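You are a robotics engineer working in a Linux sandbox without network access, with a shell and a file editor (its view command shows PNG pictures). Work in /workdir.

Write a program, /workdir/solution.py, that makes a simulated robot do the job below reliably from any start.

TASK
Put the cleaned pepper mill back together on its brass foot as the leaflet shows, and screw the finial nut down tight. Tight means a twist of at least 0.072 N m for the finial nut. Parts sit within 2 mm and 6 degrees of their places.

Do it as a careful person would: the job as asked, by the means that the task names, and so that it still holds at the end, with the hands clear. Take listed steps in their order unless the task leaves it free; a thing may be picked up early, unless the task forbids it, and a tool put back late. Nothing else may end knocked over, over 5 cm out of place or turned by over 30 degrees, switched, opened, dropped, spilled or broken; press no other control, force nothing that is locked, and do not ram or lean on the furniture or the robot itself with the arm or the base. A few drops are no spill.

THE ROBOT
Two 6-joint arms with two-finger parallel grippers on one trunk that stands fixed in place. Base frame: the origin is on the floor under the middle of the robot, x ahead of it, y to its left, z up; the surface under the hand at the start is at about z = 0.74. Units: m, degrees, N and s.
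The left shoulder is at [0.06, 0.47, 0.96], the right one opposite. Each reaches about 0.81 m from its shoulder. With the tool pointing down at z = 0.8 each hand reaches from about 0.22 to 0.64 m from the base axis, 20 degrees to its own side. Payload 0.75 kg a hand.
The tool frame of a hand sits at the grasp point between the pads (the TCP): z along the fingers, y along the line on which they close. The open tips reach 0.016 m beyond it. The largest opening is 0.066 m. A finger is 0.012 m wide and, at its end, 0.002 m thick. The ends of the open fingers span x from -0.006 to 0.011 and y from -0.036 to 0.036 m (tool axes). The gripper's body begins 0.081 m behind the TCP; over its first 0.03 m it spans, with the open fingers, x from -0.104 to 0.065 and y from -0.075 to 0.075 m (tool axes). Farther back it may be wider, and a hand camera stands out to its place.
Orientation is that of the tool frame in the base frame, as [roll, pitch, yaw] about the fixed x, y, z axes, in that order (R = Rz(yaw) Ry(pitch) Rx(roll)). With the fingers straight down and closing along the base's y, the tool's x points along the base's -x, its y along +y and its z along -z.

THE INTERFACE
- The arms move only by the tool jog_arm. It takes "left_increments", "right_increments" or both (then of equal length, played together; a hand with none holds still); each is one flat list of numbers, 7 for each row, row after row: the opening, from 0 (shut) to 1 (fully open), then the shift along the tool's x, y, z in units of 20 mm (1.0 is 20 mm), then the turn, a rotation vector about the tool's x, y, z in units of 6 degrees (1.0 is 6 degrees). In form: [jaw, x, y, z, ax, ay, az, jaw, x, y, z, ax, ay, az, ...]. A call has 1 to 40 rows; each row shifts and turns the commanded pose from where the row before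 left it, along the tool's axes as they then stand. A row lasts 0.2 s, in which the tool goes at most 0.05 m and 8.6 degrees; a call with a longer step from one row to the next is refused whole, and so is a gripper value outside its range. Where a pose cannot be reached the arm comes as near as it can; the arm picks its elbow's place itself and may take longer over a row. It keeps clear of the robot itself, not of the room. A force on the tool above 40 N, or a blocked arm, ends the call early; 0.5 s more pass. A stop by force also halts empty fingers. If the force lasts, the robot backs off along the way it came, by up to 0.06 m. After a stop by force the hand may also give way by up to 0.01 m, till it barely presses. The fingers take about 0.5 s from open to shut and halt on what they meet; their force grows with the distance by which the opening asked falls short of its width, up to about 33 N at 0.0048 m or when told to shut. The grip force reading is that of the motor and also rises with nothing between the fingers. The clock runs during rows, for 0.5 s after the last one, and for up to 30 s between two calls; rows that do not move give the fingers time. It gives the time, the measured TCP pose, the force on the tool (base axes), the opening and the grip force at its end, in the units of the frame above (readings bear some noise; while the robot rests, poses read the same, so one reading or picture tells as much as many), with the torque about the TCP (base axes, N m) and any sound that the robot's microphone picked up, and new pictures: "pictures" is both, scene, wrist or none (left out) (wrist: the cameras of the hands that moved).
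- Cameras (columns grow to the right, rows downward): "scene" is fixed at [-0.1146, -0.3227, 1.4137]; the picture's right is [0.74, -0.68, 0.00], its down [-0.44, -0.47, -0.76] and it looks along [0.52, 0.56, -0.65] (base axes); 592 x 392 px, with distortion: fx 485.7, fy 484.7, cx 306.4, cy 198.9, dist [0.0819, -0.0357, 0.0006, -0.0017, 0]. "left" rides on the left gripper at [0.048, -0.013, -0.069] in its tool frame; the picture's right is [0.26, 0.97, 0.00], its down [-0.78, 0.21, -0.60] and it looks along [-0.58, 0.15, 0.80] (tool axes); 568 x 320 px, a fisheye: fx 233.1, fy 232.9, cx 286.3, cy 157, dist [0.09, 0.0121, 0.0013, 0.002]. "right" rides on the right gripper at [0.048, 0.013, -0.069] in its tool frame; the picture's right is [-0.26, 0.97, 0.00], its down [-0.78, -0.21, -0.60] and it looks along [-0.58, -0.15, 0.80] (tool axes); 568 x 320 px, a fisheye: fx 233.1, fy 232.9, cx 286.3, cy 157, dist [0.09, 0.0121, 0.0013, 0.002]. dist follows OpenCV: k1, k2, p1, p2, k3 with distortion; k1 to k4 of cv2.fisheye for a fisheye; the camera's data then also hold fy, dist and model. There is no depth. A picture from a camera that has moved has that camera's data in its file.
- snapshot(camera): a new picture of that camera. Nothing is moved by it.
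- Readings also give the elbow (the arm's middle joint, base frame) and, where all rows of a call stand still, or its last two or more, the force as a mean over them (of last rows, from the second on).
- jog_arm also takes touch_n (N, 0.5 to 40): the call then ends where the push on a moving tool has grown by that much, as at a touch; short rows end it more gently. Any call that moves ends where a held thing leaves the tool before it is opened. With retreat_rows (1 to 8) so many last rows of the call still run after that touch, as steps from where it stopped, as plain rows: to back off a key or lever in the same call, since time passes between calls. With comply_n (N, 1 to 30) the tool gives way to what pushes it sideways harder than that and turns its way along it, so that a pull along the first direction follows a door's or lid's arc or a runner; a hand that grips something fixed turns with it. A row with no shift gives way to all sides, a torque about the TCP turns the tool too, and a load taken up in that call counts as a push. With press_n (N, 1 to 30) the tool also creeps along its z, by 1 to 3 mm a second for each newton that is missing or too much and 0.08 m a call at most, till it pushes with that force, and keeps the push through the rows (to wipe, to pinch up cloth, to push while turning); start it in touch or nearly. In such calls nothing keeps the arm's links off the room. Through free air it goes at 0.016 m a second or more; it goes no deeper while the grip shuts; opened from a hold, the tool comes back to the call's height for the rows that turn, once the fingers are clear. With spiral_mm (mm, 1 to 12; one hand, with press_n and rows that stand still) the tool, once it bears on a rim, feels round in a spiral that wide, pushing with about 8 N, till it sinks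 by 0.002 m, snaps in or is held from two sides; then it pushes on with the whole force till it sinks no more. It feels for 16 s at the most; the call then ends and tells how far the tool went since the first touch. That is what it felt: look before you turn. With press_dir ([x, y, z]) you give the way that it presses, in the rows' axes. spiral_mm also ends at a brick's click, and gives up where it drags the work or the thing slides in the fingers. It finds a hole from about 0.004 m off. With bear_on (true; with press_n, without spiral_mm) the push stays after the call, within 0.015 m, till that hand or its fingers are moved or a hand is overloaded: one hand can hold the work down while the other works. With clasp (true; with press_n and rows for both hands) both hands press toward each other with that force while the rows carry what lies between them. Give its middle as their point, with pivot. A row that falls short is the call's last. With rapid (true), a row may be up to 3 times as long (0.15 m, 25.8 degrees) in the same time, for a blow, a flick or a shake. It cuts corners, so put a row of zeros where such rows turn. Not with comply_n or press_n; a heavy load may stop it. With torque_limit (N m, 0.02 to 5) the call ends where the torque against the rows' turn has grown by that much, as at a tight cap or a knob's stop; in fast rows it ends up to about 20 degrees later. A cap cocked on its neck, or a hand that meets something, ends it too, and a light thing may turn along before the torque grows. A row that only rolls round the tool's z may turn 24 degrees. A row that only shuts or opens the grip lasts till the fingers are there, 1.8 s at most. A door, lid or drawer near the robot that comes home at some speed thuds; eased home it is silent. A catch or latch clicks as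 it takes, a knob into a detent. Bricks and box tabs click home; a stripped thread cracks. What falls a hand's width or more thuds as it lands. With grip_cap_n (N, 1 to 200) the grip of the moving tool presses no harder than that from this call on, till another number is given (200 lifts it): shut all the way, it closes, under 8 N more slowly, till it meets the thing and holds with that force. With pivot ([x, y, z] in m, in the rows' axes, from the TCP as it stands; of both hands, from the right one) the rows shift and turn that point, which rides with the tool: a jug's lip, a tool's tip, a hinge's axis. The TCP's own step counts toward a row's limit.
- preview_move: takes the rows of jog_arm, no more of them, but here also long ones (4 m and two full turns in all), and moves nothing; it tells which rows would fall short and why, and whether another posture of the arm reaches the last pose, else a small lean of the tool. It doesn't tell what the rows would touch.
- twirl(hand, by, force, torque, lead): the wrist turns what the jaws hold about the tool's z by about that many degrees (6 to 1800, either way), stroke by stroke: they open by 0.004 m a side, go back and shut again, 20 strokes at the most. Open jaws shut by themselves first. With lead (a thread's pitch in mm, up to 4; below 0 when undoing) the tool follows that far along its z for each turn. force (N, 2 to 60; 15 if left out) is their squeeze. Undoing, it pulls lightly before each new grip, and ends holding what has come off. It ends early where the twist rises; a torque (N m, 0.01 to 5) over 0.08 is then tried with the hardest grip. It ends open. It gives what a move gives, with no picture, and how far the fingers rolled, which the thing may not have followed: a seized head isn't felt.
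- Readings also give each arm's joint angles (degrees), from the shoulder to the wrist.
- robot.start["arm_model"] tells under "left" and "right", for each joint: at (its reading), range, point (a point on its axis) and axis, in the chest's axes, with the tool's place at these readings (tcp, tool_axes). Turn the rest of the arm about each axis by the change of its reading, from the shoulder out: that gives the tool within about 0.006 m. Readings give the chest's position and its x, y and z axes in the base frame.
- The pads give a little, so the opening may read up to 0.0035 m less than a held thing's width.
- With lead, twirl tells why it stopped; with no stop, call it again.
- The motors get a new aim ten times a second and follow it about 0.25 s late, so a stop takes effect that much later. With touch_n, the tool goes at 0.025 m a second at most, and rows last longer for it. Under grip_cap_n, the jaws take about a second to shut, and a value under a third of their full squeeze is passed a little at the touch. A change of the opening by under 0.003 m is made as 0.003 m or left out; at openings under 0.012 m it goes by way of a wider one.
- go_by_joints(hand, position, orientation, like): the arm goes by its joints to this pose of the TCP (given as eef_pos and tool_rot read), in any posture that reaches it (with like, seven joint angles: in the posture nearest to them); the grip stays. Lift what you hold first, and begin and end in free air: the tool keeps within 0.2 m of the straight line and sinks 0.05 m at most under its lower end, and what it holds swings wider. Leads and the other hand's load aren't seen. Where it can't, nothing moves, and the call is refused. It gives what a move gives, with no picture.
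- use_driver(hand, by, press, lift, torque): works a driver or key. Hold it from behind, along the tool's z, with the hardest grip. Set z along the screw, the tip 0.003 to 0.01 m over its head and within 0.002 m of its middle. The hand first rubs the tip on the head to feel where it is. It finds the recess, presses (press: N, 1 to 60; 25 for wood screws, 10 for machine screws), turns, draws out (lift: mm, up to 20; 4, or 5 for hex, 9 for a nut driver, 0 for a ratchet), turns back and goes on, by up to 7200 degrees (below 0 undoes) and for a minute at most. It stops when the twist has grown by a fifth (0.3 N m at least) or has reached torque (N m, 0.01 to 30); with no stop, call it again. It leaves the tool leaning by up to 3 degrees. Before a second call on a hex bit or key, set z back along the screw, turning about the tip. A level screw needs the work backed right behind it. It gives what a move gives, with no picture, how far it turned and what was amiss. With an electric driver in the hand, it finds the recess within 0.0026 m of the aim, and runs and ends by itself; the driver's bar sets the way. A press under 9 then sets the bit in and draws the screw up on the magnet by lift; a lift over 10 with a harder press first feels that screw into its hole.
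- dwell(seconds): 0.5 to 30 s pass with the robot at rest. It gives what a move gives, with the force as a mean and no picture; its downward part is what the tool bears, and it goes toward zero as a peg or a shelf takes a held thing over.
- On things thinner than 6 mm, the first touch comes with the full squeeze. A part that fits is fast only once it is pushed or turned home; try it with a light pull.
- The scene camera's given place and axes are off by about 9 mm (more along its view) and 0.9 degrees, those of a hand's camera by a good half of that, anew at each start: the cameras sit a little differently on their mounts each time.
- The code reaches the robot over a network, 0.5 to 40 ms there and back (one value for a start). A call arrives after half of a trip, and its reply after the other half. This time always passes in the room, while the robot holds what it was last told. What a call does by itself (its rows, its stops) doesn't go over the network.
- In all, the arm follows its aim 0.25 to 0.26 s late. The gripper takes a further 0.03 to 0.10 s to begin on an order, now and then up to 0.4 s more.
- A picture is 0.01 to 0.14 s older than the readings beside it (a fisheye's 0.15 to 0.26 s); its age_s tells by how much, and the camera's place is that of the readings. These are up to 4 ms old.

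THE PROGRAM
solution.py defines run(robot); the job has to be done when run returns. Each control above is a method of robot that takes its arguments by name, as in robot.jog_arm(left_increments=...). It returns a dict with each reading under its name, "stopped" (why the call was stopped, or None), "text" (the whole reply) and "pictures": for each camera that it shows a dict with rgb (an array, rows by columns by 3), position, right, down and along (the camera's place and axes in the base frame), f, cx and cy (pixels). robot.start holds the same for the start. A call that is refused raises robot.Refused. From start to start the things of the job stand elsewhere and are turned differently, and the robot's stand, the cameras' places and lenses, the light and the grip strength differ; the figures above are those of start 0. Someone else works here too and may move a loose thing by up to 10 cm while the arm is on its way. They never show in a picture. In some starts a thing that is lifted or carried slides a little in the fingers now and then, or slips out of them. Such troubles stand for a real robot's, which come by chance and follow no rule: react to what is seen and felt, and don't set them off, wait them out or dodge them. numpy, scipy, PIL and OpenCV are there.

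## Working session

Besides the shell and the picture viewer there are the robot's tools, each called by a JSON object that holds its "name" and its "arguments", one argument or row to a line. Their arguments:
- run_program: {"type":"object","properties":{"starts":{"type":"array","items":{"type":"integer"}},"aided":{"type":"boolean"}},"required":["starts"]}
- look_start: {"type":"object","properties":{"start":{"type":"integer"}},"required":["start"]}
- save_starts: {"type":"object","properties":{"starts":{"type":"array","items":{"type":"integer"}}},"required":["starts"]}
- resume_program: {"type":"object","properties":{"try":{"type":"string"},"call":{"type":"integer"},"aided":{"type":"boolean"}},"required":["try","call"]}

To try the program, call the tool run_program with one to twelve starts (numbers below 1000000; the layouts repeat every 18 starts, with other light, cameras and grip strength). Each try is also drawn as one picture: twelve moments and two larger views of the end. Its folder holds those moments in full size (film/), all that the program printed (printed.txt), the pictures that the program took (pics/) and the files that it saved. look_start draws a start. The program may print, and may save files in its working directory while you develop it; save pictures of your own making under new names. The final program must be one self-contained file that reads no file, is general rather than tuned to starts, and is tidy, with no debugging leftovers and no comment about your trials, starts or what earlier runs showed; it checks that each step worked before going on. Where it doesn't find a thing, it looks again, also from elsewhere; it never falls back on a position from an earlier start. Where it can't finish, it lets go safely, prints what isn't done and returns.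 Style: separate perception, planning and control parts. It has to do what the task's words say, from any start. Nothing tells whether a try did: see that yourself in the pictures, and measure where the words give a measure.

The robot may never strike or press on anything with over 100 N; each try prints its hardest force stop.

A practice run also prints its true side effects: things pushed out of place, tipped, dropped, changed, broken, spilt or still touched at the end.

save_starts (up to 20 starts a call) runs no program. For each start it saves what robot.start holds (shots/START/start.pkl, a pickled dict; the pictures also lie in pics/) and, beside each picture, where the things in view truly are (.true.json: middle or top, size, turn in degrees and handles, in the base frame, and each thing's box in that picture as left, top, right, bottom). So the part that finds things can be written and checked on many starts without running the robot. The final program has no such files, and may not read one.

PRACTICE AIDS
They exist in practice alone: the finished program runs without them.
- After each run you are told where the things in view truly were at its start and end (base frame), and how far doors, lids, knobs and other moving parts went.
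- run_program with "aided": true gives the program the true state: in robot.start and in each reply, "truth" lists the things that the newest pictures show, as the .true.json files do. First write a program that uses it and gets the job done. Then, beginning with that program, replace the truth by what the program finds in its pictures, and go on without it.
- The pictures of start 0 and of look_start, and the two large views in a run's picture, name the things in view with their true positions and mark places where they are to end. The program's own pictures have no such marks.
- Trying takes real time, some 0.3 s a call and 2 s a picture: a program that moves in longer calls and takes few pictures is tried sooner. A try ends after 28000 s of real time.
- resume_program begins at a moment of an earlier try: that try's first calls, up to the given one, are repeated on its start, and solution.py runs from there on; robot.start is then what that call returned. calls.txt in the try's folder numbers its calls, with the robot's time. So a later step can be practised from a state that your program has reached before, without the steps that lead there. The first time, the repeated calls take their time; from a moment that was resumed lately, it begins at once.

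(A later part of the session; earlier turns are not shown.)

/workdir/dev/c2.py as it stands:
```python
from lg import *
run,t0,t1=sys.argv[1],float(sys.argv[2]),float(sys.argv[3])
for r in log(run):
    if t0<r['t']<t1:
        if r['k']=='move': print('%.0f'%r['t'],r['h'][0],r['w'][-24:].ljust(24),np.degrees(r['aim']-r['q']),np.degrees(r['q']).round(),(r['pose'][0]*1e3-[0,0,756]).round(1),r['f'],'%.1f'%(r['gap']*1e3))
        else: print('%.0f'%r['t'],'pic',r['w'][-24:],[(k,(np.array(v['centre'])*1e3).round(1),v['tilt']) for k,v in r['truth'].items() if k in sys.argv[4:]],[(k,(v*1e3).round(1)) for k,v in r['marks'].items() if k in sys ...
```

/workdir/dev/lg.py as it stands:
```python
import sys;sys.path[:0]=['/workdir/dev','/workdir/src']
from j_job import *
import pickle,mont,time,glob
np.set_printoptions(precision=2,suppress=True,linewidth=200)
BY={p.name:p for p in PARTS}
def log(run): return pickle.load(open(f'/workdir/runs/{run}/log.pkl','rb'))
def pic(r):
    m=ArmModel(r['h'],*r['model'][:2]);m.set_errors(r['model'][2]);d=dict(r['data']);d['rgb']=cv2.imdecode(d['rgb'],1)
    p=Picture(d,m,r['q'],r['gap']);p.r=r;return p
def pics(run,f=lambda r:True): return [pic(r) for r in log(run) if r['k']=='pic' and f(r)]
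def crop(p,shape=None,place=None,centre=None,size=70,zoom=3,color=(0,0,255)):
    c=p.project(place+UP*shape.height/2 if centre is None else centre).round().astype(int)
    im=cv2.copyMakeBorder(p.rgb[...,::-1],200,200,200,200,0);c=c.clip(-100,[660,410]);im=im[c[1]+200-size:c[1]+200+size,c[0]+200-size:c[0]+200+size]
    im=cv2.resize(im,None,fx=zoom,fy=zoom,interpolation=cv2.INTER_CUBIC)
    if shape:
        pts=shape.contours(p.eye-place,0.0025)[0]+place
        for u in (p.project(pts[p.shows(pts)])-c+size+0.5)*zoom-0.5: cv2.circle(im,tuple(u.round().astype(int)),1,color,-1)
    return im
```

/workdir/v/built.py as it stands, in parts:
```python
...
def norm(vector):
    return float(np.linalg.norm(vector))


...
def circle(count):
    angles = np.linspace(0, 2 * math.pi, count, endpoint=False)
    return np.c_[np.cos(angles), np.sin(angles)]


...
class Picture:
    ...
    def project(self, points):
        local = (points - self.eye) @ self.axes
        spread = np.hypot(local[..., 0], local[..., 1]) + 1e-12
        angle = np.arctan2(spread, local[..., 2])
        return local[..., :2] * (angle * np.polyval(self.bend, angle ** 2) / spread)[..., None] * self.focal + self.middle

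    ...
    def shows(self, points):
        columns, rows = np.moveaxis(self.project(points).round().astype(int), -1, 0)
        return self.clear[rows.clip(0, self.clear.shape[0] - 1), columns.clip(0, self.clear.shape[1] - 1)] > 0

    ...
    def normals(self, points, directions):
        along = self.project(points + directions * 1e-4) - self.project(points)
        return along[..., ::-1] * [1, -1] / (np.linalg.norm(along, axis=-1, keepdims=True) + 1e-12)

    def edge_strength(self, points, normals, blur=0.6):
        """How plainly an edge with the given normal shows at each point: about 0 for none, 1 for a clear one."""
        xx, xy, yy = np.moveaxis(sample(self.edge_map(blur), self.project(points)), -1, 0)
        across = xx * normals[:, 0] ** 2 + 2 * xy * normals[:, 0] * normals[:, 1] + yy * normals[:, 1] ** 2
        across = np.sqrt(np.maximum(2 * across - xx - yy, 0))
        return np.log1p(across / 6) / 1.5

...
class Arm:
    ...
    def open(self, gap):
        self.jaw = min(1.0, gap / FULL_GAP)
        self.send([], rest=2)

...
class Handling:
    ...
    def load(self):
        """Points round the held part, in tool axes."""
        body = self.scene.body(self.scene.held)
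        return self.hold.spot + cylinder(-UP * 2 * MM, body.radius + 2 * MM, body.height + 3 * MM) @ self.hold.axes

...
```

{"name": "run_program", "arguments": {
  "starts": [28,29,30,31,32,33,34,35],
  "aided": true
}}

```text
start 28: the program ran to its end; ended at 948 s after 653 calls; force stops 0; side effects: none; picture: runs/032_start28/film.png
truly, at the start (base frame, m): mill foot middle [0.294, -0.085, 0.807], turned -21.0 degrees; cone burr middle [0.356, 0.029, 0.749], turned 101.0 degrees; ring burr middle [0.465, 0.098, 0.747], turned 130.0 degrees; spring middle [0.319, 0.003, 0.748], turned -96.0 degrees; shaft guide middle [0.46, 0.182, 0.744], turned -124.0 degrees; tall barrel middle [0.511, 0.278, 0.764], turned 8.0 degrees; brass band middle [0.467, -0.121, 0.746], turned 9.0 degrees; short barrel middle [0.531, -0.034, 0.754], turned 166.0 degrees; drive plate middle [0.311, 0.107, 0.746], turned -93.0 degrees; mill head middle [0.434, 0.383, 0.756], turned -130.0 degrees; finial nut middle [0.46, 0.028, 0.75], turned -168.0 degrees; pepper mill leaflet middle [0.684, 0.137, 0.873], turned -90.0 degrees; blue napkin middle [0.4, -0.411, 0.759], its own corners [[0.316, -0.413, 0.75], [0.394, -0.519, 0.742], [0.442, -0.312, 0.76], [0.37, -0.293, 0.743]], 21% lying open
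truly, at the end (base frame, m): mill foot middle [0.291, 0.222, 0.807], turned -19.0 degrees; tall barrel middle [0.291, 0.222, 0.776], turned -9.0 degrees; brass band middle [0.291, 0.222, 0.8], turned -11.0 degrees; short barrel middle [0.29, 0.222, 0.815], turned -165.0 degrees; mill head middle [0.292, 0.222, 0.847], turned -161.0 degrees; finial nut middle [0.291, 0.222, 0.873], turned -55.0 degrees; blue napkin middle [0.4, -0.411, 0.759], its own corners [[0.316, -0.413, 0.75], [0.394, -0.519, 0.742], [0.442, -0.312, 0.76], [0.37, -0.293, 0.743]], 21% lying open
  ! 363 fit/fetch/set_down ['stopped in row 5 (right hand): the held thing left the tool; the commanded pose is now the measured one']
363 Trying again, since the right arm stopped: stopped in row 5 (right hand): the held thing left the tool; the commanded pose is now the measured one.
  ! 919 tighten/stroke/roll ['stopped in row 20 (left hand): the torque grew by the amount asked; the commanded pose is now the measured one']
  ! 929 tighten/stroke/roll ['stopped in row 3 (left hand): the torque grew by the amount asked; the commanded pose is now the measured one']
948 The mill is together and its nut is tight.
calls 653

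start 29: the program ran to its end; ended at 749 s after 513 calls; force stops 0; side effects: none; picture: runs/032_start29/film.png
truly, at the start (base frame, m): mill foot middle [0.292, 0.013, 0.807], turned -49.0 degrees; cone burr middle [0.236, 0.173, 0.749], turned 69.0 degrees; ring burr middle [0.276, 0.095, 0.747], turned -86.0 degrees; spring middle [0.418, 0.133, 0.748], turned -10.0 degrees; shaft guide middle [0.337, 0.162, 0.744], turned -101.0 degrees; tall barrel middle [0.251, 0.323, 0.764], turned 82.0 degrees; brass band middle [0.297, -0.148, 0.746], turned 12.0 degrees; short barrel middle [0.395, -0.064, 0.754], turned 131.0 degrees; drive plate middle [0.222, 0.247, 0.746], turned 171.0 degrees; mill head middle [0.339, 0.285, 0.756], turned 63.0 degrees; finial nut middle [0.433, 0.31, 0.75], turned 32.0 degrees; pepper mill leaflet middle [0.574, 0.14, 0.873], turned -90.0 degrees
truly, at the end (base frame, m): mill foot middle [0.291, 0.018, 0.807], turned -54.0 degrees; tall barrel middle [0.292, 0.018, 0.776], turned 44.0 degrees; brass band middle [0.292, 0.018, 0.8], turned 26.0 degrees; short barrel middle [0.292, 0.018, 0.815], turned 120.0 degrees; mill head middle [0.291, 0.018, 0.847], turned 39.0 degrees; finial nut middle [0.291, 0.018, 0.873], turned -117.0 degrees; blue napkin middle [0.3, -0.411, 0.759], its own corners [[0.216, -0.413, 0.75], [0.294, -0.519, 0.742], [0.342, -0.312, 0.76], [0.27, -0.293, 0.743]], 21% lying open; folded orange t-shirt middle [0.262, 0.815, 0.771], turned -89.0 degrees; folded orange t-shirt middle [0.265, 0.819, 0.75], turned -91.0 degrees
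  ! 726 tighten/stroke/roll ['stopped in row 21 (left hand): the torque grew by the amount asked; the commanded pose is now the measured one']
  ! 728 tighten/stroke/roll ['stopped in row 3 (left hand): the torque grew by the amount asked; the commanded pose is now the measured one']
749 The mill is together and its nut is tight.
calls 513

start 30: the program ran to its end; ended at 873 s after 591 calls; force stops 0; side effects: none; picture: runs/032_start30/film.png
truly, at the start (base frame, m): mill foot middle [0.438, 0.183, 0.807], turned 86.0 degrees; cone burr middle [0.263, 0.445, 0.749], turned -163.0 degrees; ring burr middle [0.312, -0.102, 0.747], turned 120.0 degrees; spring middle [0.465, 0.268, 0.748], turned -137.0 degrees; shaft guide middle [0.444, 0.106, 0.744], turned 112.0 degrees; tall barrel middle [0.373, 0.453, 0.764], turned 114.0 degrees; brass band middle [0.27, 0.03, 0.746], turned -20.0 degrees; short barrel middle [0.475, -0.107, 0.754], turned 150.0 degrees; drive plate middle [0.349, 0.298, 0.746], turned -10.0 degrees; mill head middle [0.313, 0.222, 0.756], turned 98.0 degrees; finial nut middle [0.348, -0.029, 0.75], turned 134.0 degrees; pepper mill leaflet middle [0.606, 0.198, 0.873], turned -91.0 degrees
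truly, at the end (base frame, m): mill foot middle [0.437, 0.185, 0.807], turned 94.0 degrees; tall barrel middle [0.437, 0.184, 0.776], turned 80.0 degrees; brass band middle [0.436, 0.184, 0.8], turned 16.0 degrees; short barrel middle [0.436, 0.184, 0.815], turned 156.0 degrees; mill head middle [0.437, 0.185, 0.847], turned 120.0 degrees; finial nut middle [0.437, 0.185, 0.873], turned -87.0 degrees; blue napkin middle [0.35, -0.411, 0.759], its own corners [[0.266, -0.414, 0.75], [0.344, -0.519, 0.742], [0.392, -0.312, 0.76], [0.319, -0.293, 0.743]], 21% lying open; folded orange t-shirt middle [0.312, 0.815, 0.771], turned -89.0 degrees; folded orange t-shirt middle [0.315, 0.819, 0.75], turned -91.0 degrees
416 Trying again, since the short barrel is not where it was.
  ! 848 tighten/stroke/roll ['stopped in row 20 (left hand): the torque grew by the amount asked; the commanded pose is now the measured one']
  ! 854 tighten/stroke/roll ['stopped in row 9 (left hand): the torque grew by the amount asked; the commanded pose is now the measured one']
873 The mill is together and its nut is tight.
calls 591

start 31: the program ran to its end; ended at 978 s after 658 calls; force stops 0; side effects: none; picture: runs/032_start31/film.png
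truly, at the start (base frame, m): mill foot middle [0.444, 0.077, 0.807], turned -33.0 degrees; cone burr middle [0.463, 0.162, 0.749], turned 61.0 degrees; ring burr middle [0.232, -0.036, 0.747], turned -77.0 degrees; spring middle [0.453, 0.373, 0.748], turned -167.0 degrees; shaft guide middle [0.305, 0.139, 0.744], turned 67.0 degrees; tall barrel middle [0.28, 0.233, 0.764], turned -15.0 degrees; brass band middle [0.382, 0.188, 0.746], turned 30.0 degrees; short barrel middle [0.455, -0.096, 0.754], turned 108.0 degrees; drive plate middle [0.519, -0.174, 0.746], turned -111.0 degrees; mill head middle [0.349, 0.406, 0.756], turned -34.0 degrees; finial nut middle [0.371, 0.046, 0.75], turned -2.0 degrees; pepper mill leaflet middle [0.62, 0.087, 0.873], turned -90.0 degrees; blue napkin middle [0.35, -0.461, 0.759], its own corners [[0.266, -0.464, 0.75], [0.344, -0.569, 0.742], [0.392, -0.362, 0.76], [0.319, -0.343, 0.743]], 21% lying open
truly, at the end (base frame, m): mill foot middle [0.235, 0.081, 0.807], turned -51.0 degrees; tall barrel middle [0.235, 0.081, 0.776], turned 27.0 degrees; brass band middle [0.235, 0.081, 0.8], turned 68.0 degrees; short barrel middle [0.234, 0.081, 0.815], turned 41.0 degrees; mill head middle [0.235, 0.081, 0.847], turned -68.0 degrees; finial nut middle [0.235, 0.081, 0.873], turned 110.0 degrees; blue napkin middle [0.35, -0.461, 0.759], its own corners [[0.266, -0.464, 0.75], [0.344, -0.569, 0.742], [0.392, -0.362, 0.76], [0.319, -0.343, 0.743]], 21% lying open
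209 Trying again, since the spring is not where it was.
  ! 840 tighten/stroke/roll ['stopped in row 25 (left hand): the torque grew by the amount asked; the commanded pose is now the measured one']
  ! 861 tighten/stroke/roll ['stopped in row 14 (left hand): the torque grew by the amount asked; the commanded pose is now the measured one']
  ! 878 tighten/stroke/roll ['stopped in row 7 (left hand): the torque grew by the amount asked; the commanded pose is now the measured one']
  ! 892 tighten/stroke/roll ['stopped in row 5 (left hand): the torque grew by the amount asked; the commanded pose is now the measured one']
  ! 919 tighten/stroke/roll ['stopped in row 25 (left hand): the torque grew by the amount asked; the commanded pose is now the measured one']
  ! 940 tighten/stroke/roll ['stopped in row 10 (left hand): the torque grew by the amount asked; the commanded pose is now the measured one']
  ! 955 tighten/stroke/roll ['stopped in row 4 (left hand): the torque grew by the amount asked; the commanded pose is now the measured one']
  ! 960 tighten/stroke/roll ['stopped in row 9 (left hand): the torque grew by the amount asked; the commanded pose is now the measured one']
978 The mill is together and its nut is tight.
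calls 658

start 32: the program ran to its end; ended at 4 s after 3 calls; force stops 0; side effects: none; picture: runs/032_start32/film.png
truly, at the start (base frame, m): mill foot middle [0.469, 0.142, 0.807], turned 101.0 degrees; cone burr middle [0.405, 0.235, 0.749], turned -35.0 degrees; ring burr middle [0.456, 0.047, 0.747], turned 87.0 degrees; spring middle [0.401, -0.001, 0.748], turned 68.0 degrees; shaft guide middle [0.479, 0.233, 0.744], turned 116.0 degrees; tall barrel middle [0.388, 0.316, 0.764], turned 168.0 degrees; brass band middle [0.326, -0.037, 0.746], turned 115.0 degrees; short barrel middle [0.349, 0.148, 0.754], turned 96.0 degrees; drive plate middle [0.46, -0.068, 0.746], turned -9.0 degrees; mill head middle [0.497, 0.341, 0.756], turned -81.0 degrees; finial nut middle [0.456, 0.432, 0.75], turned -141.0 degrees; pepper mill leaflet middle [0.656, 0.103, 0.873], turned -90.0 degrees; blue napkin middle [0.4, -0.411, 0.759], its own corners [[0.316, -0.414, 0.75], [0.394, -0.519, 0.742], [0.442, -0.312, 0.76], [0.369, -0.293, 0.743]], 21% lying open
truly, at the end (base frame, m): mill foot middle [0.469, 0.142, 0.807], turned 101.0 degrees; cone burr middle [0.405, 0.235, 0.749], turned -35.0 degrees; ring burr middle [0.456, 0.047, 0.747], turned 87.0 degrees; spring middle [0.401, -0.001, 0.748], turned 68.0 degrees; shaft guide middle [0.479, 0.233, 0.744], turned 116.0 degrees; tall barrel middle [0.388, 0.316, 0.764], turned 168.0 degrees; brass band middle [0.326, -0.037, 0.746], turned 115.0 degrees; short barrel middle [0.349, 0.148, 0.754], turned 96.0 degrees; drive plate middle [0.46, -0.068, 0.746], turned -9.0 degrees; mill head middle [0.497, 0.341, 0.756], turned -81.0 degrees; finial nut middle [0.456, 0.432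, 0.75], turned -141.0 degrees; pepper mill leaflet middle [0.656, 0.103, 0.873], turned -90.0 degrees; folded orange t-shirt middle [0.362, 0.815, 0.771], turned -89.0 degrees; folded orange t-shirt middle [0.365, 0.819, 0.75], turned -91.0 degrees; blue napkin middle [0.4, -0.411, 0.759], its own corners [[0.316, -0.414, 0.75], [0.394, -0.519, 0.742], [0.442, -0.312, 0.76], [0.369, -0.293, 0.743]], 21% lying open
4 Giving up, since a move leaves the right arm's reach. Not done: fit the cone burr, fit the ring burr, fit the spring, fit the shaft guide, fit the tall barrel, fit the brass band, fit the short barrel, fit the drive plate, fit the mill head, fit the finial nut, tighten the nut.
calls 3

start 33: the program ran to its end; ended at 830 s after 575 calls; force stops 0; side effects: none; picture: runs/032_start33/film.png
truly, at the start (base frame, m): mill foot middle [0.333, 0.069, 0.807], turned 64.0 degrees; cone burr middle [0.305, -0.042, 0.749], turned 152.0 degrees; ring burr middle [0.3, -0.162, 0.747], turned 143.0 degrees; spring middle [0.482, -0.136, 0.748], turned 98.0 degrees; shaft guide middle [0.352, 0.204, 0.744], turned 22.0 degrees; tall barrel middle [0.28, 0.286, 0.764], turned 61.0 degrees; brass band middle [0.444, 0.154, 0.746], turned 131.0 degrees; short barrel middle [0.412, -0.202, 0.754], turned -117.0 degrees; drive plate middle [0.465, 0.061, 0.746], turned 123.0 degrees; mill head middle [0.487, 0.354, 0.756], turned 1.0 degrees; finial nut middle [0.399, -0.031, 0.75], turned 109.0 degrees; pepper mill leaflet middle [0.633, 0.105, 0.873], turned -91.0 degrees; blue napkin middle [0.35, -0.461, 0.759], its own corners [[0.266, -0.464, 0.75], [0.344, -0.569, 0.742], [0.392, -0.362, 0.76], [0.319, -0.343, 0.743]], 21%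 lying open
truly, at the end (base frame, m): mill foot middle [0.243, 0.022, 0.807], turned -79.0 degrees; tall barrel middle [0.243, 0.022, 0.776], turned -8.0 degrees; brass band middle [0.243, 0.023, 0.8], turned 82.0 degrees; short barrel middle [0.242, 0.022, 0.815], turned 136.0 degrees; mill head middle [0.243, 0.022, 0.847], turned -131.0 degrees; finial nut middle [0.243, 0.022, 0.873], turned -164.0 degrees; blue napkin middle [0.35, -0.461, 0.759], its own corners [[0.266, -0.464, 0.75], [0.344, -0.569, 0.742], [0.392, -0.362, 0.76], [0.319, -0.343, 0.743]], 21% lying open
  ! 789 tighten/stroke/roll ['stopped in row 24 (right hand): the torque grew by the amount asked; the commanded pose is now the measured on']
  ! 807 tighten/stroke/roll ['stopped in row 4 (right hand): the torque grew by the amount asked; the commanded pose is now the measured one']
  ! 810 tighten/stroke/roll ['stopped in row 3 (right hand): the torque grew by the amount asked; the commanded pose is now the measured one']
830 The mill is together and its nut is tight.
calls 575

start 34: the program ran to its end; ended at 2343 s after 1317 calls; force stops 0; side effects: none; picture: runs/032_start34/film.png
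truly, at the start (base frame, m): mill foot middle [0.297, 0.292, 0.807], turned 155.0 degrees; cone burr middle [0.219, 0.223, 0.749], turned 89.0 degrees; ring burr middle [0.344, 0.15, 0.747], turned -90.0 degrees; spring middle [0.217, 0.06, 0.748], turned 144.0 degrees; shaft guide middle [0.221, -0.033, 0.744], turned 74.0 degrees; tall barrel middle [0.279, 0.133, 0.764], turned 100.0 degrees; brass band middle [0.301, -0.163, 0.746], turned 91.0 degrees; short barrel middle [0.395, -0.102, 0.754], turned 176.0 degrees; drive plate middle [0.388, -0.256, 0.746], turned -105.0 degrees; mill head middle [0.423, 0.223, 0.756], turned 177.0 degrees; finial nut middle [0.431, 0.042, 0.75], turned 151.0 degrees; pepper mill leaflet middle [0.574, 0.04, 0.873], turned -90.0 degrees
truly, at the end (base frame, m): mill foot middle [0.311, 0.023, 0.807], turned 119.0 degrees; ring burr middle [0.344, 0.15, 0.747], turned -90.0 degrees; shaft guide middle [0.221, -0.033, 0.744], turned 74.0 degrees; tall barrel middle [0.279, 0.133, 0.764], turned 100.0 degrees; brass band middle [0.301, -0.163, 0.746], turned 91.0 degrees; short barrel middle [0.395, -0.102, 0.754], turned 176.0 degrees; drive plate middle [0.388, -0.256, 0.746], turned -105.0 degrees; mill head middle [0.423, 0.223, 0.756], turned 177.0 degrees; finial nut middle [0.431, 0.042, 0.75], turned 151.0 degrees; blue napkin middle [0.3, -0.511, 0.759], its own corners [[0.216, -0.514, 0.75], [0.294, -0.619, 0.742], [0.342, -0.412, 0.76], [0.269, -0.393, 0.743]], 21% lying open
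97 Trying again, since the cone burr is not where it was.
350 Trying again, since the cone burr is not to be seen on the shaft.
708 Trying again, since the cone burr is not to be seen on the shaft.
1005 Trying again, since the cone burr is not to be seen on the shaft.
1358 Trying again, since the cone burr is not to be seen on the shaft.
1656 Trying again, since the cone burr is not to be seen on the shaft.
2018 Trying again, since the cone burr is not to be seen on the shaft.
2342 Giving up, since the cone burr is not to be seen on the shaft. Not done: fit the cone burr, fit the ring burr, fit the spring, fit the shaft guide, fit the tall barrel, fit the brass band, fit the short barrel, fit the drive plate, fit the mill head, fit the finial nut, tighten the nut.
calls 1317

start 35: the program ran to its end; ended at 852 s after 600 calls; force stops 0; side effects: none; picture: runs/032_start35/film.png
truly, at the start (base frame, m): mill foot middle [0.44, 0.18, 0.807], turned 177.0 degrees; cone burr middle [0.527, 0.231, 0.749], turned 91.0 degrees; ring burr middle [0.411, -0.035, 0.747], turned 56.0 degrees; spring middle [0.51, 0.104, 0.748], turned -104.0 degrees; shaft guide middle [0.281, 0.044, 0.744], turned -2.0 degrees; tall barrel middle [0.384, 0.338, 0.764], turned 140.0 degrees; brass band middle [0.352, 0.181, 0.746], turned -128.0 degrees; short barrel middle [0.489, -0.127, 0.754], turned -91.0 degrees; drive plate middle [0.516, 0.051, 0.746], turned -116.0 degrees; mill head middle [0.482, 0.297, 0.756], turned -101.0 degrees; finial nut middle [0.268, 0.13, 0.75], turned -14.0 degrees; pepper mill leaflet middle [0.678, 0.152, 0.873], turned -88.0 degrees; blue napkin middle [0.4, -0.411, 0.759], its own corners [[0.316, -0.414, 0.75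], [0.394, -0.519, 0.742], [0.442, -0.312, 0.76], [0.369, -0.293, 0.743]], 21% lying open
truly, at the end (base frame, m): mill foot middle [0.435, 0.185, 0.807], turned 158.0 degrees; tall barrel middle [0.434, 0.186, 0.776], turned 90.0 degrees; brass band middle [0.434, 0.186, 0.8], turned -171.0 degrees; short barrel middle [0.434, 0.187, 0.815], turned -59.0 degrees; mill head middle [0.435, 0.185, 0.847], turned -109.0 degrees; finial nut middle [0.435, 0.185, 0.873], turned 57.0 degrees; blue napkin middle [0.4, -0.411, 0.759], its own corners [[0.316, -0.414, 0.75], [0.394, -0.519, 0.742], [0.442, -0.312, 0.76], [0.369, -0.293, 0.743]], 21% lying open
  ! 808 tighten/stroke/roll ['stopped in row 21 (left hand): the torque grew by the amount asked; the commanded pose is now the measured one']
  ! 830 tighten/stroke/roll ['stopped in row 5 (left hand): the torque grew by the amount asked; the commanded pose is now the measured one']
  ! 834 tighten/stroke/roll ['stopped in row 5 (left hand): the torque grew by the amount asked; the commanded pose is now the measured one']
852 The mill is together and its nut is tight.
calls 600
```

```bash
cd /workdir; cat runs/032_start32/calls.txt | cut -c1-300; python dev/c2.py 032_start32 0 10; head -20 runs/032_start34/trace.txt; python dev/c2.py 032_start34 50 135 "cone burr" "spring" | grep pic | cut -c1-260;  tail -32 runs/032_start31/trace.txt
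```

```text
1 1.0 s go_by_joints
2 3.1 s jog_arm
3 3.8 s go_by_joints
3 l survey                   [-0.35 -0.92 -0.49  0.05  0.19 -0.48] [ -6. -16. 112.   0.  85.  -6.] [329.7 499.2 282.1] [7.6, -0.4, 4.0] 66.0
57 # take mill foot left yaw -37 tilt 0 room 50 at [30. 29.]
77 # set_down left yaw -61 tilt 0 room 50 at [31.  2.]
89 # take cone burr left yaw -177 tilt -0 room 16 at [21. 22.]
97 Trying again, since the cone burr is not where it was.
335 # rise cone burr -6.6 0.36
342 # rise cone burr -5.7 0.30
350 # rise cone burr -7.3 0.39
350 Trying again, since the cone burr is not to be seen on the shaft.
688 # rise cone burr 104.4 0.35
696 # rise cone burr 13.0 0.33
708 # rise cone burr -8.8 0.32
708 Trying again, since the cone burr is not to be seen on the shaft.
991 # rise cone burr -8.1 0.36
997 # rise cone burr -7.8 0.34
1005 # rise cone burr 2.3 0.32
1005 Trying again, since the cone burr is not to be seen on the shaft.
1338 # rise cone burr 104.9 0.41
1346 # rise cone burr -8.5 0.36
1358 # rise cone burr -5.3 0.30
1358 Trying again, since the cone burr is not to be seen on the shaft.
51 pic survey [('cone burr', array([219., 223., 749.]), 0)] []
52 pic survey [('cone burr', array([219., 223., 749.]), 0)] []
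53 pic survey [('cone burr', array([219., 223., 749.]), 0)] []
66 pic ace_foot/take/sight/look [('cone burr', array([219., 223., 749.]), 0), ('spring', array([217.,  60., 748.]), 0)] [('cone burr', array([218.6, 222.3, 740. ])), ('spring', array([215.9,  58.7, 740. ]))]
68 pic ace_foot/take/sight/look [('cone burr', array([219., 223., 749.]), 0), ('spring', array([217.,  60., 748.]), 0)] [('cone burr', array([218.7, 222.4, 740. ])), ('spring', array([216. ,  58.8, 740. ]))]
74 pic place_foot/take/lift [('cone burr', array([219., 223., 749.]), 0), ('spring', array([217.,  60., 748.]), 0)] [('cone burr', array([218.6, 222.5, 740. ])), ('spring', array([216. ,  58.8, 740. ]))]
89 pic place_foot/set_down/look [('cone burr', array([219., 223., 749.]), 0), ('spring', array([217.,  60., 748.]), 0)] [('cone burr', array([218.6, 222.5, 740. ])), ('spring', array([216. ,  58.8, 740. ]))]
89 pic place_foot/sight/look [('cone burr', array([219., 223., 749.]), 0), ('spring', array([217.,  60., 748.]), 0)] [('cone burr', array([218.6, 222.5, 740. ])), ('spring', array([216. ,  58.9, 740. ]))]
97 pic it/fetch/take/sight/look [('cone burr', array([168., 256., 749.]), 0), ('spring', array([217.,  60., 748.]), 0)] [('cone burr', array([218.7, 222.5, 740. ])), ('spring', array([216. ,  58.9, 740. ]))]
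103 pic recover/look [('cone burr', array([168., 256., 749.]), 0), ('spring', array([217.,  60., 748.]), 0)] [('spring', array([216.3,  58.8, 740. ]))]
108 pic fit/search/view/look [('cone burr', array([168., 256., 749.]), 0), ('spring', array([217.,  60., 748.]), 0)] [('spring', array([216.4,  58.8, 740. ]))]
116 pic fit/search/view/look [('cone burr', array([168., 256., 749.]), 0), ('spring', array([217.,  60., 748.]), 0)] [('spring', array([216.6,  58.8, 740. ]))]
122 pic fit/search/view/look [('cone burr', array([168., 256., 749.]), 0), ('spring', array([217.,  60., 748.]), 0)] [('spring', array([216.9,  58.8, 740. ]))]
127 pic fit/search/view/look [('cone burr', array([168., 256., 749.]), 0), ('spring', array([217.,  60., 748.]), 0)] [('spring', array([217.1,  58.7, 740. ]))]
431 # take brass band left yaw -42 tilt 0 room 41 at [38. 18.]
445 # align brass band
480 # rise brass band -1.2 0.91
480 # take short barrel right yaw 89 tilt 0 room 15 at [ 45. -10.]
504 # align short barrel
537 # rise short barrel 2.7 0.80
537 # take drive plate right yaw 93 tilt 0 room 5 at [ 51. -18.]
555 # align drive plate
582 # rise drive plate 1.5 0.93
582 # take mill head left yaw -13 tilt 0 room 50 at [36. 40.]
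604 # align mill head
634 # rise mill head 0.1 0.71
634 # take finial nut left yaw -54 tilt 0 room 35 at [37.  4.]
649 # align finial nut
680 # turns 0.89 False [238.8  61.1 872.9]
692 # rise finial nut 3.0 0.73
717 # turns 1.79 False [238.6  61.4 873. ]
740 # turns 2.69 False [238.6  61.6 872.3]
767 # turns 3.58 False [238.5  61.5 871.8]
790 # turns 4.48 False [238.8  61.5 870.8]
815 # turns 5.37 False [238.3  62.3 869.9]
840 # turns 6.27 True [238.4  63.6 867.3]
861 # turns 6.74 True [238.6  65.5 863.9]
878 # turns 6.97 True [238.6  67.6 863.7]
892 # turns 7.11 True [238.6  68.4 868.2]
897 # push 8 False [236.6  70.3 864.3]
919 # turns 8.01 True [236.5  74.7 862.7]
940 # turns 8.35 True [235.3  77.5 862.9]
955 # turns 8.47 True [234.2  80.1 867.4]
960 # push 10 True [234.   81.5 862.8]
973 # rise finial nut -1.6 0.81
978 The mill is together and its nut is tight.
```

{"name": "look_start", "arguments": {
  "start": 32
}}

```text
time: 0.0
left_eef_pos: [0.473, 0.3521, 0.9771]
left_tool_rot: [179.6, -1.2, 179.9]
left_ft_force: [-0.5, -0.7, -0.5]
left_ft_torque: [-0.03, -0.03, 0.0]
left_finger_gap: 0.066
left_grip_force: 0.0
left_joint angles: [16.0, 15.9, 0.0, 84.8, 0.0, 80.7, 15.8]
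left_elbow: [0.194, 0.432, 1.232]
right_eef_pos: [0.3503, -0.0128, 0.9537]
right_tool_rot: [-178.8, -0.8, -179.6]
right_ft_force: [-0.5, 0.3, 0.2]
right_ft_torque: [0.02, -0.01, 0.0]
right_finger_gap: 0.066
right_grip_force: 0.0
right_joint angles: [57.5, 42.6, 0.0, 45.0, 0.0, 93.8, 57.1]
right_elbow: [0.192, -0.2619, 1.141]
chest position: [0.0001, -0.0001, 0.9601]
chest axes: [[1.0, 0.0, 0.0], [0.0, 1.0, 0.0], [0.0, 0.0, 1.0]]
pictures: runs/033_start32/pics/000_scene.png, runs/033_start32/pics/000_right.png, runs/033_start32/pics/000_left.png
```

```bash
cd /workdir; python dev/c2.py 032_start31 812 962 "finial nut" "mill foot" | cut -c1-190 | grep -v "trim\|let_go/open"; cat > dev/f7.py <<'EOF'
from lg import *
P=pics('032_start34',lambda r:94<r['t']<110)
ims=[]
for p in P[:4]:
    im=p.rgb[...,::-1].copy();t=p.r['truth'].get('cone burr')
    if t: cv2.circle(im,tuple(p.project(np.array(t['centre'])).round().astype(int)),25,(0,0,255),1)
    ims.append(im)
cv2.imwrite('/workdir/pics/f7.png',np.vstack([np.hstack(ims[:2]),np.hstack([ims[2],ims[2]*0])]))
EOF
python dev/f7.py
```

```text
815 l tighten/stroke/roll      [-0.1  -0.03  0.25  0.04 -0.09 -0.31] [  64.   23.   91.    4.   68. -160.] [238.3  62.2 129.9] [0.8, -3.0, 10.1] 20.9
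816 l tighten/let_go/relax     [-0.01 -1.02 -0.61 -0.    0.02 -0.  ] [  64.   23.   91.    4.   68. -160.] [238.2  62.3 129.9] [-1.7, 4.2, -3.9] 20.9
823 l tighten/roll             [ 0.01 -0.99 -0.58 -0.03 -0.05  0.44] [ 64.  23.  91.   4.  68. 160.] [238.2  62.3 130.3] [-0.9, 2.4, -1.7] 38.9
824 l tighten/line             [ 0.03 -1.73 -0.93 -0.26  0.12  0.62] [ 64.  22.  90.   4.  69. 163.] [238.7  61.8 139.6] [-0.2, 1.0, -5.5] 38.9
824 pic tighten [('mill foot', array([241.,  62., 807.]), 0), ('finial nut', array([241.,  62., 874.]), 0)] [('mill foot', array([238.7,  61.8, 740. ]))]
826 l tighten/close_on/sink    [-0.01 -0.31 -0.17 -0.02  0.09  0.08] [ 64.  23.  91.   3.  68. 163.] [239.4  61.9 133.3] [0.6, -2.2, 3.8] 38.9
826 l tighten/close_on/sink    [ 0.02 -0.24 -0.27  0.21  0.2   0.13] [ 64.  23.  91.   3.  67. 163.] [239.4  62.4 130.8] [0.8, -1.7, 3.5] 38.9
828 l tighten/close_on/grip    [ 0.   -0.23 -0.32  0.11  0.22  0.16] [ 64.  23.  91.   3.  67. 163.] [238.9  62.4 130.6] [0.5, -1.3, 6.0] 21.2
830 l tighten/stroke/push      [-0.05  0.18  0.11  0.07  0.19 -0.07] [ 64.  23.  91.   3.  67. 163.] [238.8  62.2 130.4] [-0.7, 2.0, 9.0] 21.2
840 l tighten/stroke/roll      [ 0.   -1.04 -0.57  0.    0.    0.  ] [  64.   23.   91.    3.   67. -159.] [238.4  63.5 127.3] [0.9, -2.7, 1.9] 20.6
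841 l tighten/let_go/relax     [ 0.   -1.04 -0.57  0.    0.    0.  ] [  64.   23.   91.    3.   67. -159.] [238.4  63.5 127.3] [0.9, -2.6, 2.0] 20.6
848 l tighten/roll             [-0.01 -1.06 -0.53  0.04 -0.2   0.1 ] [ 64.  23.  91.   3.  67. 160.] [238.3  64.  127.2] [-1.1, 0.3, 0.2] 38.6
850 l tighten/line             [-0.2  -1.78 -0.94 -0.14  0.04  0.54] [ 64.  22.  90.   4.  69. 163.] [238.6  63.3 138.4] [-1.6, 0.9, -5.4] 38.6
850 pic tighten [('mill foot', array([241.,  64., 807.]), 0), ('finial nut', array([241.,  64., 873.]), 0)] [('mill foot', array([238.9,  63.1, 740. ]))]
851 l tighten/close_on/sink    [-0.21 -0.44  0.16  0.12 -0.24  0.13] [ 64.  23.  91.   3.  68. 163.] [240.1  63.1 133.2] [0.9, -0.9, 4.7] 38.6
852 l tighten/close_on/sink    [-0.2  -0.27 -0.22 -0.05  0.18 -0.18] [ 64.  23.  91.   4.  67. 163.] [238.3  63.7 129.5] [0.9, -2.6, 3.7] 38.6
853 l tighten/close_on/grip    [-0.21 -0.27 -0.24  0.06  0.23 -0.22] [ 64.  23.  91.   4.  67. 163.] [238.6  63.8 129.4] [0.8, -2.1, 5.3] 20.9
855 l tighten/stroke/push      [ 0.    0.13  0.2  -0.    0.02  0.  ] [ 64.  23.  91.   4.  67. 163.] [238.6  63.8 129.3] [0.8, -0.4, 8.9] 20.9
861 l tighten/stroke/roll      [ 0.   -1.04 -0.56  0.    0.    0.  ] [64. 24. 92.  4. 67. -8.] [238.7  65.4 123.9] [1.3, -3.8, 0.9] 20.0
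862 l tighten/let_go/relax     [ 0.   -1.04 -0.57 -0.    0.01 -0.1 ] [64. 24. 92.  4. 67. -8.] [238.7  65.4 123.9] [1.9, -2.6, 1.1] 20.0
866 l tighten/roll             [ 0.03 -0.99 -0.62  0.17  0.09 -0.38] [ 64.  24.  92.   4.  67. 160.] [239.4  65.7 124. ] [1.1, -1.1, -0.5] 39.1
868 l tighten/line             [ 0.06 -1.83 -0.76  0.14 -0.13  0.38] [ 64.  22.  91.   4.  69. 163.] [239.   66.5 138.9] [1.2, 0.0, -5.8] 39.1
868 pic tighten [('mill foot', array([241.,  66., 807.]), 0), ('finial nut', array([241.,  66., 873.]), 0)] [('mill foot', array([238.4,  66.3, 740. ]))]
869 l tighten/close_on/sink    [ 0.02 -0.28 -0.07  0.21 -0.08  0.01] [ 64.  22.  92.   4.  67. 163.] [239.2  65.7 133.3] [1.0, -1.6, 3.9] 39.1
870 l tighten/close_on/sink    [ 0.04 -0.36  0.07  0.2  -0.05  0.05] [ 64.  23.  92.   4.  67. 163.] [239.5  65.3 130.1] [1.3, -1.2, 3.9] 39.1
874 l tighten/close_on/grip    [-0.04 -0.49 -0.24  0.25  0.13 -0.03] [ 64.  23.  92.   3.  67. 163.] [238.7  66.1 127.6] [0.8, -1.0, 2.9] 20.9
875 l tighten/stroke/push      [-0.01  0.11  0.22 -0.    0.01 -0.01] [ 64.  23.  92.   3.  67. 163.] [238.7  66.  127.5] [-2.2, 4.2, 7.6] 20.9
878 l tighten/stroke/roll      [ 0.   -1.04 -0.56  0.    0.    0.  ] [64. 23. 92.  3. 67. 81.] [238.6  67.5 123.7] [1.0, -0.9, -0.3] 20.0
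879 l tighten/let_go/relax     [ 0.   -1.06 -0.49  0.01 -0.13 -0.2 ] [64. 23. 92.  3. 67. 81.] [238.6  67.6 123.8] [-1.2, 4.1, 0.0] 20.0
882 l tighten/roll             [-0.02 -0.99 -0.55  0.12 -0.22 -0.09] [ 64.  23.  92.   3.  67. 160.] [238.6  68.2 124.1] [-1.2, 3.1, -1.6] 39.1
884 l tighten/line             [ 0.02 -1.84 -0.78 -0.11 -0.14  0.43] [ 64.  22.  92.   4.  68. 163.] [237.6  67.6 138.6] [-0.8, 1.9, -6.0] 39.1
884 pic tighten [('mill foot', array([241.,  68., 807.]), 0), ('finial nut', array([241.,  68., 873.]), 0)] [('mill foot', array([237.9,  67.5, 740. ]))]
886 l tighten/close_on/sink    [ 0.03 -0.51  0.01 -0.04 -0.16  0.02] [ 64.  22.  92.   3.  67. 163.] [239.1  67.8 131.9] [1.3, -2.5, 3.2] 39.1
886 l tighten/close_on/sink    [-0.03 -0.37 -0.04  0.37 -0.07 -0.43] [ 64.  22.  92.   3.  67. 163.] [238.9  67.7 130.8] [2.3, -1.3, 4.0] 39.1
888 l tighten/close_on/grip    [-0.01 -0.35 -0.13  0.13  0.02 -0.31] [ 64.  22.  92.   3.  67. 163.] [238.3  67.5 130.6] [1.4, -3.1, 6.1] 20.6
890 l tighten/stroke/push      [ 0.    0.14  0.2  -0.    0.01 -0.1 ] [ 64.  22.  92.   3.  67. 163.] [238.3  67.5 130.6] [-2.4, 3.8, 8.4] 20.6
892 l tighten/stroke/roll      [ 0.   -1.03 -0.57  0.    0.    0.  ] [ 64.  23.  92.   3.  67. 111.] [238.6  68.4 128.2] [-1.6, 3.5, -2.1] 20.6
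893 l tighten/stroke/push      [-0.01  0.31  0.49 -0.    0.08 -0.5 ] [ 64.  23.  92.   3.  67. 111.] [238.6  68.4 126.1] [-0.2, -0.1, 12.5] 20.6
897 l tighten/stroke/roll      [-0.09  0.25  0.22 -0.12 -0.1  -1.41] [64. 23. 93.  4. 67. 97.] [236.7  70.1 124.3] [0.1, -2.5, 11.1] 20.6
898 l tighten/let_go/relax     [ 0.01 -1.05 -0.51 -0.04 -0.21 -0.18] [64. 23. 93.  4. 67. 97.] [236.5  70.5 124.4] [-1.4, 3.0, -0.6] 20.6
901 l tighten/roll             [ 0.01 -1.06 -0.5  -0.09 -0.1  -0.26] [ 64.  23.  93.   4.  67. 160.] [236.5  70.  124.4] [0.3, -0.2, -0.2] 39.4
903 l tighten/line             [ 0.39 -1.63 -0.05  0.1   0.07  0.54] [ 64.  21.  93.   3.  68. 163.] [237.4  71.5 138.8] [6.3, -11.2, -1.4] 39.4
903 pic tighten [('mill foot', array([240.,  71., 807.]), 0), ('finial nut', array([240.,  71., 873.]), 0)] [('mill foot', array([235.9,  70.1, 740. ]))]
904 l tighten/close_on/sink    [ 0.34 -0.44  0.03  0.11 -0.21  0.54] [ 64.  22.  93.   3.  67. 163.] [237.3  71.2 132.5] [2.3, -2.2, 3.0] 39.4
905 l tighten/close_on/sink    [ 0.34 -0.39 -0.05 -0.   -0.01  0.58] [ 64.  22.  93.   3.  66. 163.] [237.2  71.2 130. ] [1.4, -1.5, 4.0] 39.4
906 l tighten/close_on/grip    [ 0.34 -0.4  -0.06 -0.    0.01  0.58] [ 64.  22.  93.   3.  66. 163.] [237.2  71.2 129.9] [0.6, -1.3, 6.3] 21.2
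908 l tighten/stroke/push      [-0.04  0.15  0.17  0.1   0.06 -0.08] [ 64.  22.  93.   3.  66. 163.] [237.2  71.1 129.8] [-1.6, 3.9, 8.3] 21.2
919 l tighten/stroke/roll      [ 0.   -1.02 -0.56  0.    0.    0.  ] [  64.   22.   94.    3.   66. -160.] [236.5  74.4 122.7] [1.6, -3.1, 0.5] 20.3
920 l tighten/let_go/relax     [-0.01 -1.04 -0.53 -0.   -0.01 -0.01] [  64.   22.   94.    3.   66. -160.] [236.5  74.3 122.7] [1.1, -2.7, 0.6] 20.3
926 l tighten/roll             [-0.02 -0.99 -0.59  0.02  0.09  0.21] [ 64.  22.  94.   3.  66. 160.] [236.5  74.2 122.8] [-0.6, 3.2, 0.0] 39.1
928 l tighten/line             [-0.13 -1.67 -0.61  0.    0.1   0.42] [ 64.  20.  94.   4.  68. 162.] [236.9  76.1 137.5] [2.5, -3.7, -4.1] 39.1
928 pic tighten [('mill foot', array([239.,  75., 807.]), 0), ('finial nut', array([239.,  75., 873.]), 0)] [('mill foot', array([236.9,  74.3, 740. ]))]
929 l tighten/close_on/sink    [-0.16 -0.16 -0.47  0.35  0.31 -0.43] [ 64.  21.  95.   4.  66. 162.] [237.   75.8 132.3] [-0.1, -2.2, 3.9] 39.1
930 l tighten/close_on/sink    [-0.15 -0.31 -0.36 -0.02  0.1  -0.25] [ 64.  21.  95.   4.  66. 162.] [235.6  75.1 129.4] [-0.8, -0.1, 3.9] 39.1
934 l tighten/close_on/grip    [-0.12 -0.63 -0.22 -0.02 -0.31 -0.19] [ 64.  21.  95.   4.  66. 162.] [236.6  74.7 127.6] [-2.3, 3.3, 1.7] 20.9
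935 l tighten/stroke/push      [-0.    0.17  0.14 -0.    0.04  0.  ] [ 64.  21.  95.   4.  66. 162.] [236.5  74.9 127.5] [-1.6, 4.6, 8.7] 20.9
940 l tighten/stroke/roll      [ 0.   -1.01 -0.56  0.    0.    0.  ] [64. 22. 95.  4. 66. 41.] [235.5  77.3 122.9] [-0.9, 4.3, 0.0] 20.0
941 l tighten/let_go/relax     [ 0.   -1.01 -0.56 -0.    0.01 -0.1 ] [64. 22. 95.  4. 66. 41.] [235.5  77.3 122.9] [0.0, 0.8, -0.4] 20.0
944 l tighten/roll             [ 0.04 -1.05 -0.53  0.05  0.2  -0.01] [ 64.  22.  95.   4.  66. 160.] [236.3  76.8 122.7] [2.5, -3.8, 1.3] 39.1
946 l tighten/line             [ 0.35 -1.77 -0.6  -0.1   0.19  0.33] [ 64.  20.  95.   3.  67. 163.] [235.1  79.3 137. ] [3.5, -4.5, -3.7] 39.1
946 pic tighten [('mill foot', array([238.,  78., 807.]), 0), ('finial nut', array([238.,  78., 873.]), 0)] [('mill foot', array([234.6,  77.9, 740. ]))]
949 l tighten/close_on/sink    [ 0.2  -0.44  0.07 -0.14 -0.08  0.35] [ 64.  20.  95.   3.  66. 163.] [235.7  77.3 132.6] [1.6, -1.6, 4.4] 39.1
950 l tighten/close_on/sink    [ 0.2  -0.28 -0.21 -0.15  0.27  0.39] [ 64.  20.  96.   3.  65. 163.] [235.3  78.2 129.9] [1.5, -1.9, 3.3] 39.1
952 l tighten/close_on/grip    [ 0.22 -0.36 -0.23 -0.16  0.06  0.39] [ 64.  20.  96.   3.  65. 163.] [235.   79.1 129.2] [-1.2, 3.7, 1.7] 21.2
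953 l tighten/stroke/push      [ 0.02  0.14  0.18 -0.03  0.12  0.05] [ 64.  20.  96.   3.  65. 163.] [235.2  78.9 129.1] [0.4, -0.1, 9.5] 21.2
955 l tighten/stroke/roll      [ 0.   -1.   -0.56  0.    0.    0.  ] [ 64.  21.  96.   3.  66. 118.] [234.2  80.  127.4] [-0.8, 2.6, -0.2] 20.6
957 l tighten/stroke/push      [ 0.02  0.4   0.62  0.05  0.14 -0.6 ] [ 64.  21.  96.   3.  66. 119.] [234.5  80.1 124.5] [1.2, -1.5, 13.4] 20.3
960 l tighten/stroke/roll      [ 0.   -1.   -0.55  0.    0.    0.  ] [ 64.  21.  96.   3.  66. 109.] [234.1  81.2 122.8] [2.5, -3.4, 0.9] 20.3
961 l tighten/stroke/push      [-0.03  0.75  0.59  0.08  0.05 -0.57] [ 64.  21.  96.   3.  66. 109.] [234.1  81.2 122.4] [1.5, -2.6, 17.5] 20.3
```

View /workdir/pics/f7.png

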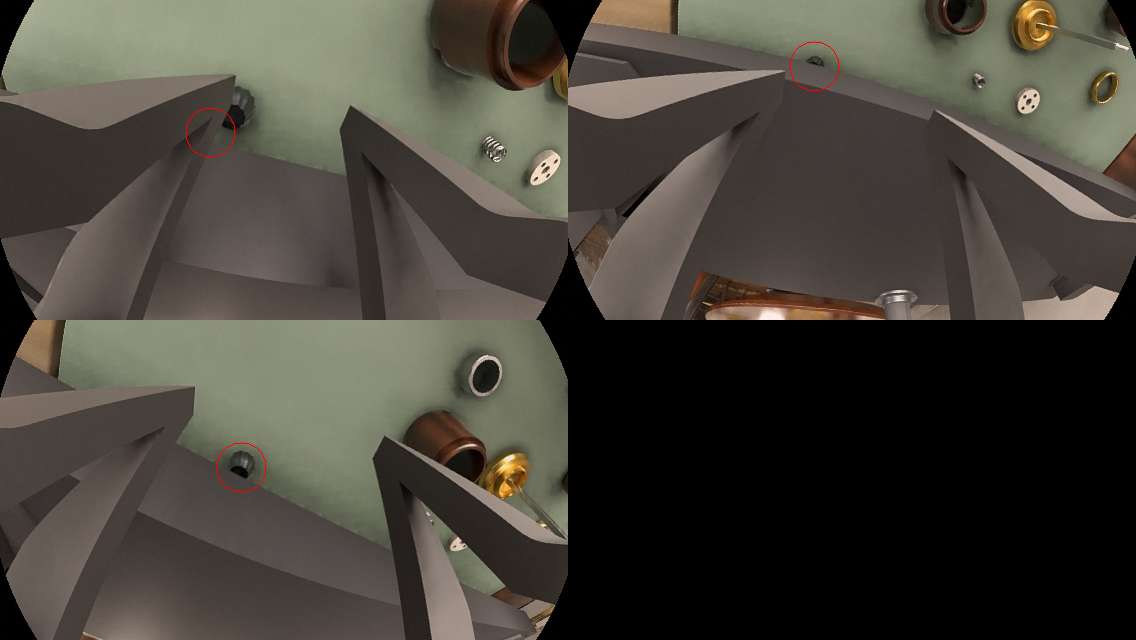

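```bash
cd /workdir; cat > dev/f8.py <<'EOF'
from lg import *
P=pics('032_start34',lambda r:55<r['t']<330)
# profile of edge strength for lines along y at (x,z)
xs=np.arange(0.08,0.2,0.001);zs=np.arange(0.735,0.86,0.001);acc=np.zeros((len(xs),len(zs)));cnt=acc.copy()
ys=np.arange(-0.05,0.4,0.01)
for p in P:
    if p.eye[0]>0.36: continue
    pts=np.stack(np.meshgrid(xs,zs,ys,indexing='ij'),-1)[...,[0,2,1]];fl=pts.reshape(-1,3)
    sh=p.shows(fl)&(np.linalg.norm(fl-p.eye,axis=1)<0.25);n=p.normals(fl,np.array([0,1.,0]))
    e=p.edge_strength(fl,n)*sh
    acc+=e.reshape(len(xs),len(zs),-1).sum(2);cnt+=sh.reshape(len(xs),len(zs),-1).sum(2)
m=acc/(cnt+20)
im=cv2.resize((m.T[::-1]/m.max()*255).astype(np.uint8),None,fx=5,fy=5,interpolation=cv2.INTER_NEAREST);cv2.imwrite('/workdir/pics/f8.png',im)
pk=np.argwhere(m>=cv2.dilate(m,np.ones((7,7))));pk=sorted(pk,key=lambda k:-m[tuple(k)])[:6]
for k in pk: print('%.3f %.3f %.2f'%(xs[k[0]],zs[k[1]],m[tuple(k)]))
EOF
python dev/f8.py; cat runs/032_start34/printed.txt | head -5; python - <<'EOF'
import pickle,numpy as np
for s in range(18):
    d=pickle.load(open(f'/workdir/shots/{s}/start.pkl','rb'));print(s,d['left_eef_pos'],d['right_eef_pos'])
EOF
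```

```text
0.178 0.836 0.47
0.154 0.741 0.33
0.178 0.772 0.33
0.186 0.858 0.26
0.156 0.821 0.23
0.164 0.754 0.22
97 Trying again, since the cone burr is not where it was.
350 Trying again, since the cone burr is not to be seen on the shaft.
708 Trying again, since the cone burr is not to be seen on the shaft.
1005 Trying again, since the cone burr is not to be seen on the shaft.
1358 Trying again, since the cone burr is not to be seen on the shaft.
0 [0.3821, 0.2897, 1.0064] [0.2875, -0.0106, 1.0391]
1 [0.2991, 0.3861, 1.07] [0.3496, -0.0312, 0.9537]
2 [0.3403, 0.2437, 1.0624] [0.3359, -0.1069, 1.0083]
3 [0.391, 0.3425, 1.0021] [0.2824, -0.0559, 1.0672]
4 [0.4202, 0.3488, 1.0475] [0.3417, -0.0851, 0.9969]
5 [0.449, 0.3467, 1.0018] [0.3445, -0.0719, 1.0105]
6 [0.279, 0.0779, 1.0776] [0.3037, -0.182, 1.0866]
7 [0.3127, 0.1658, 1.0702] [0.3912, -0.1408, 0.9546]
8 [0.3575, 0.2161, 1.0455] [0.2821, -0.0594, 1.0649]
9 [0.3766, 0.3169, 1.0122] [0.2814, -0.0614, 1.073]
10 [0.3224, 0.1456, 1.0623] [0.3375, -0.1023, 1.0038]
11 [0.4064, 0.3394, 1.0643] [0.3496, -0.0347, 0.9536]
12 [0.4357, 0.3092, 0.9967] [0.2839, -0.0498, 1.0304]
13 [0.3191, 0.153, 1.02] [0.3417, -0.0863, 1.0219]
14 [0.4146, 0.4053, 1.0154] [0.2855, -0.035, 1.0525]
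15 [0.3146, 0.1624, 1.0628] [0.3429, -0.0806, 1.0053]
16 [0.3807, 0.2412, 1.0079] [0.2826, -0.0581, 1.039]
17 [0.3533, 0.336, 1.0447] [0.2871, -0.0227, 1.0444]
```

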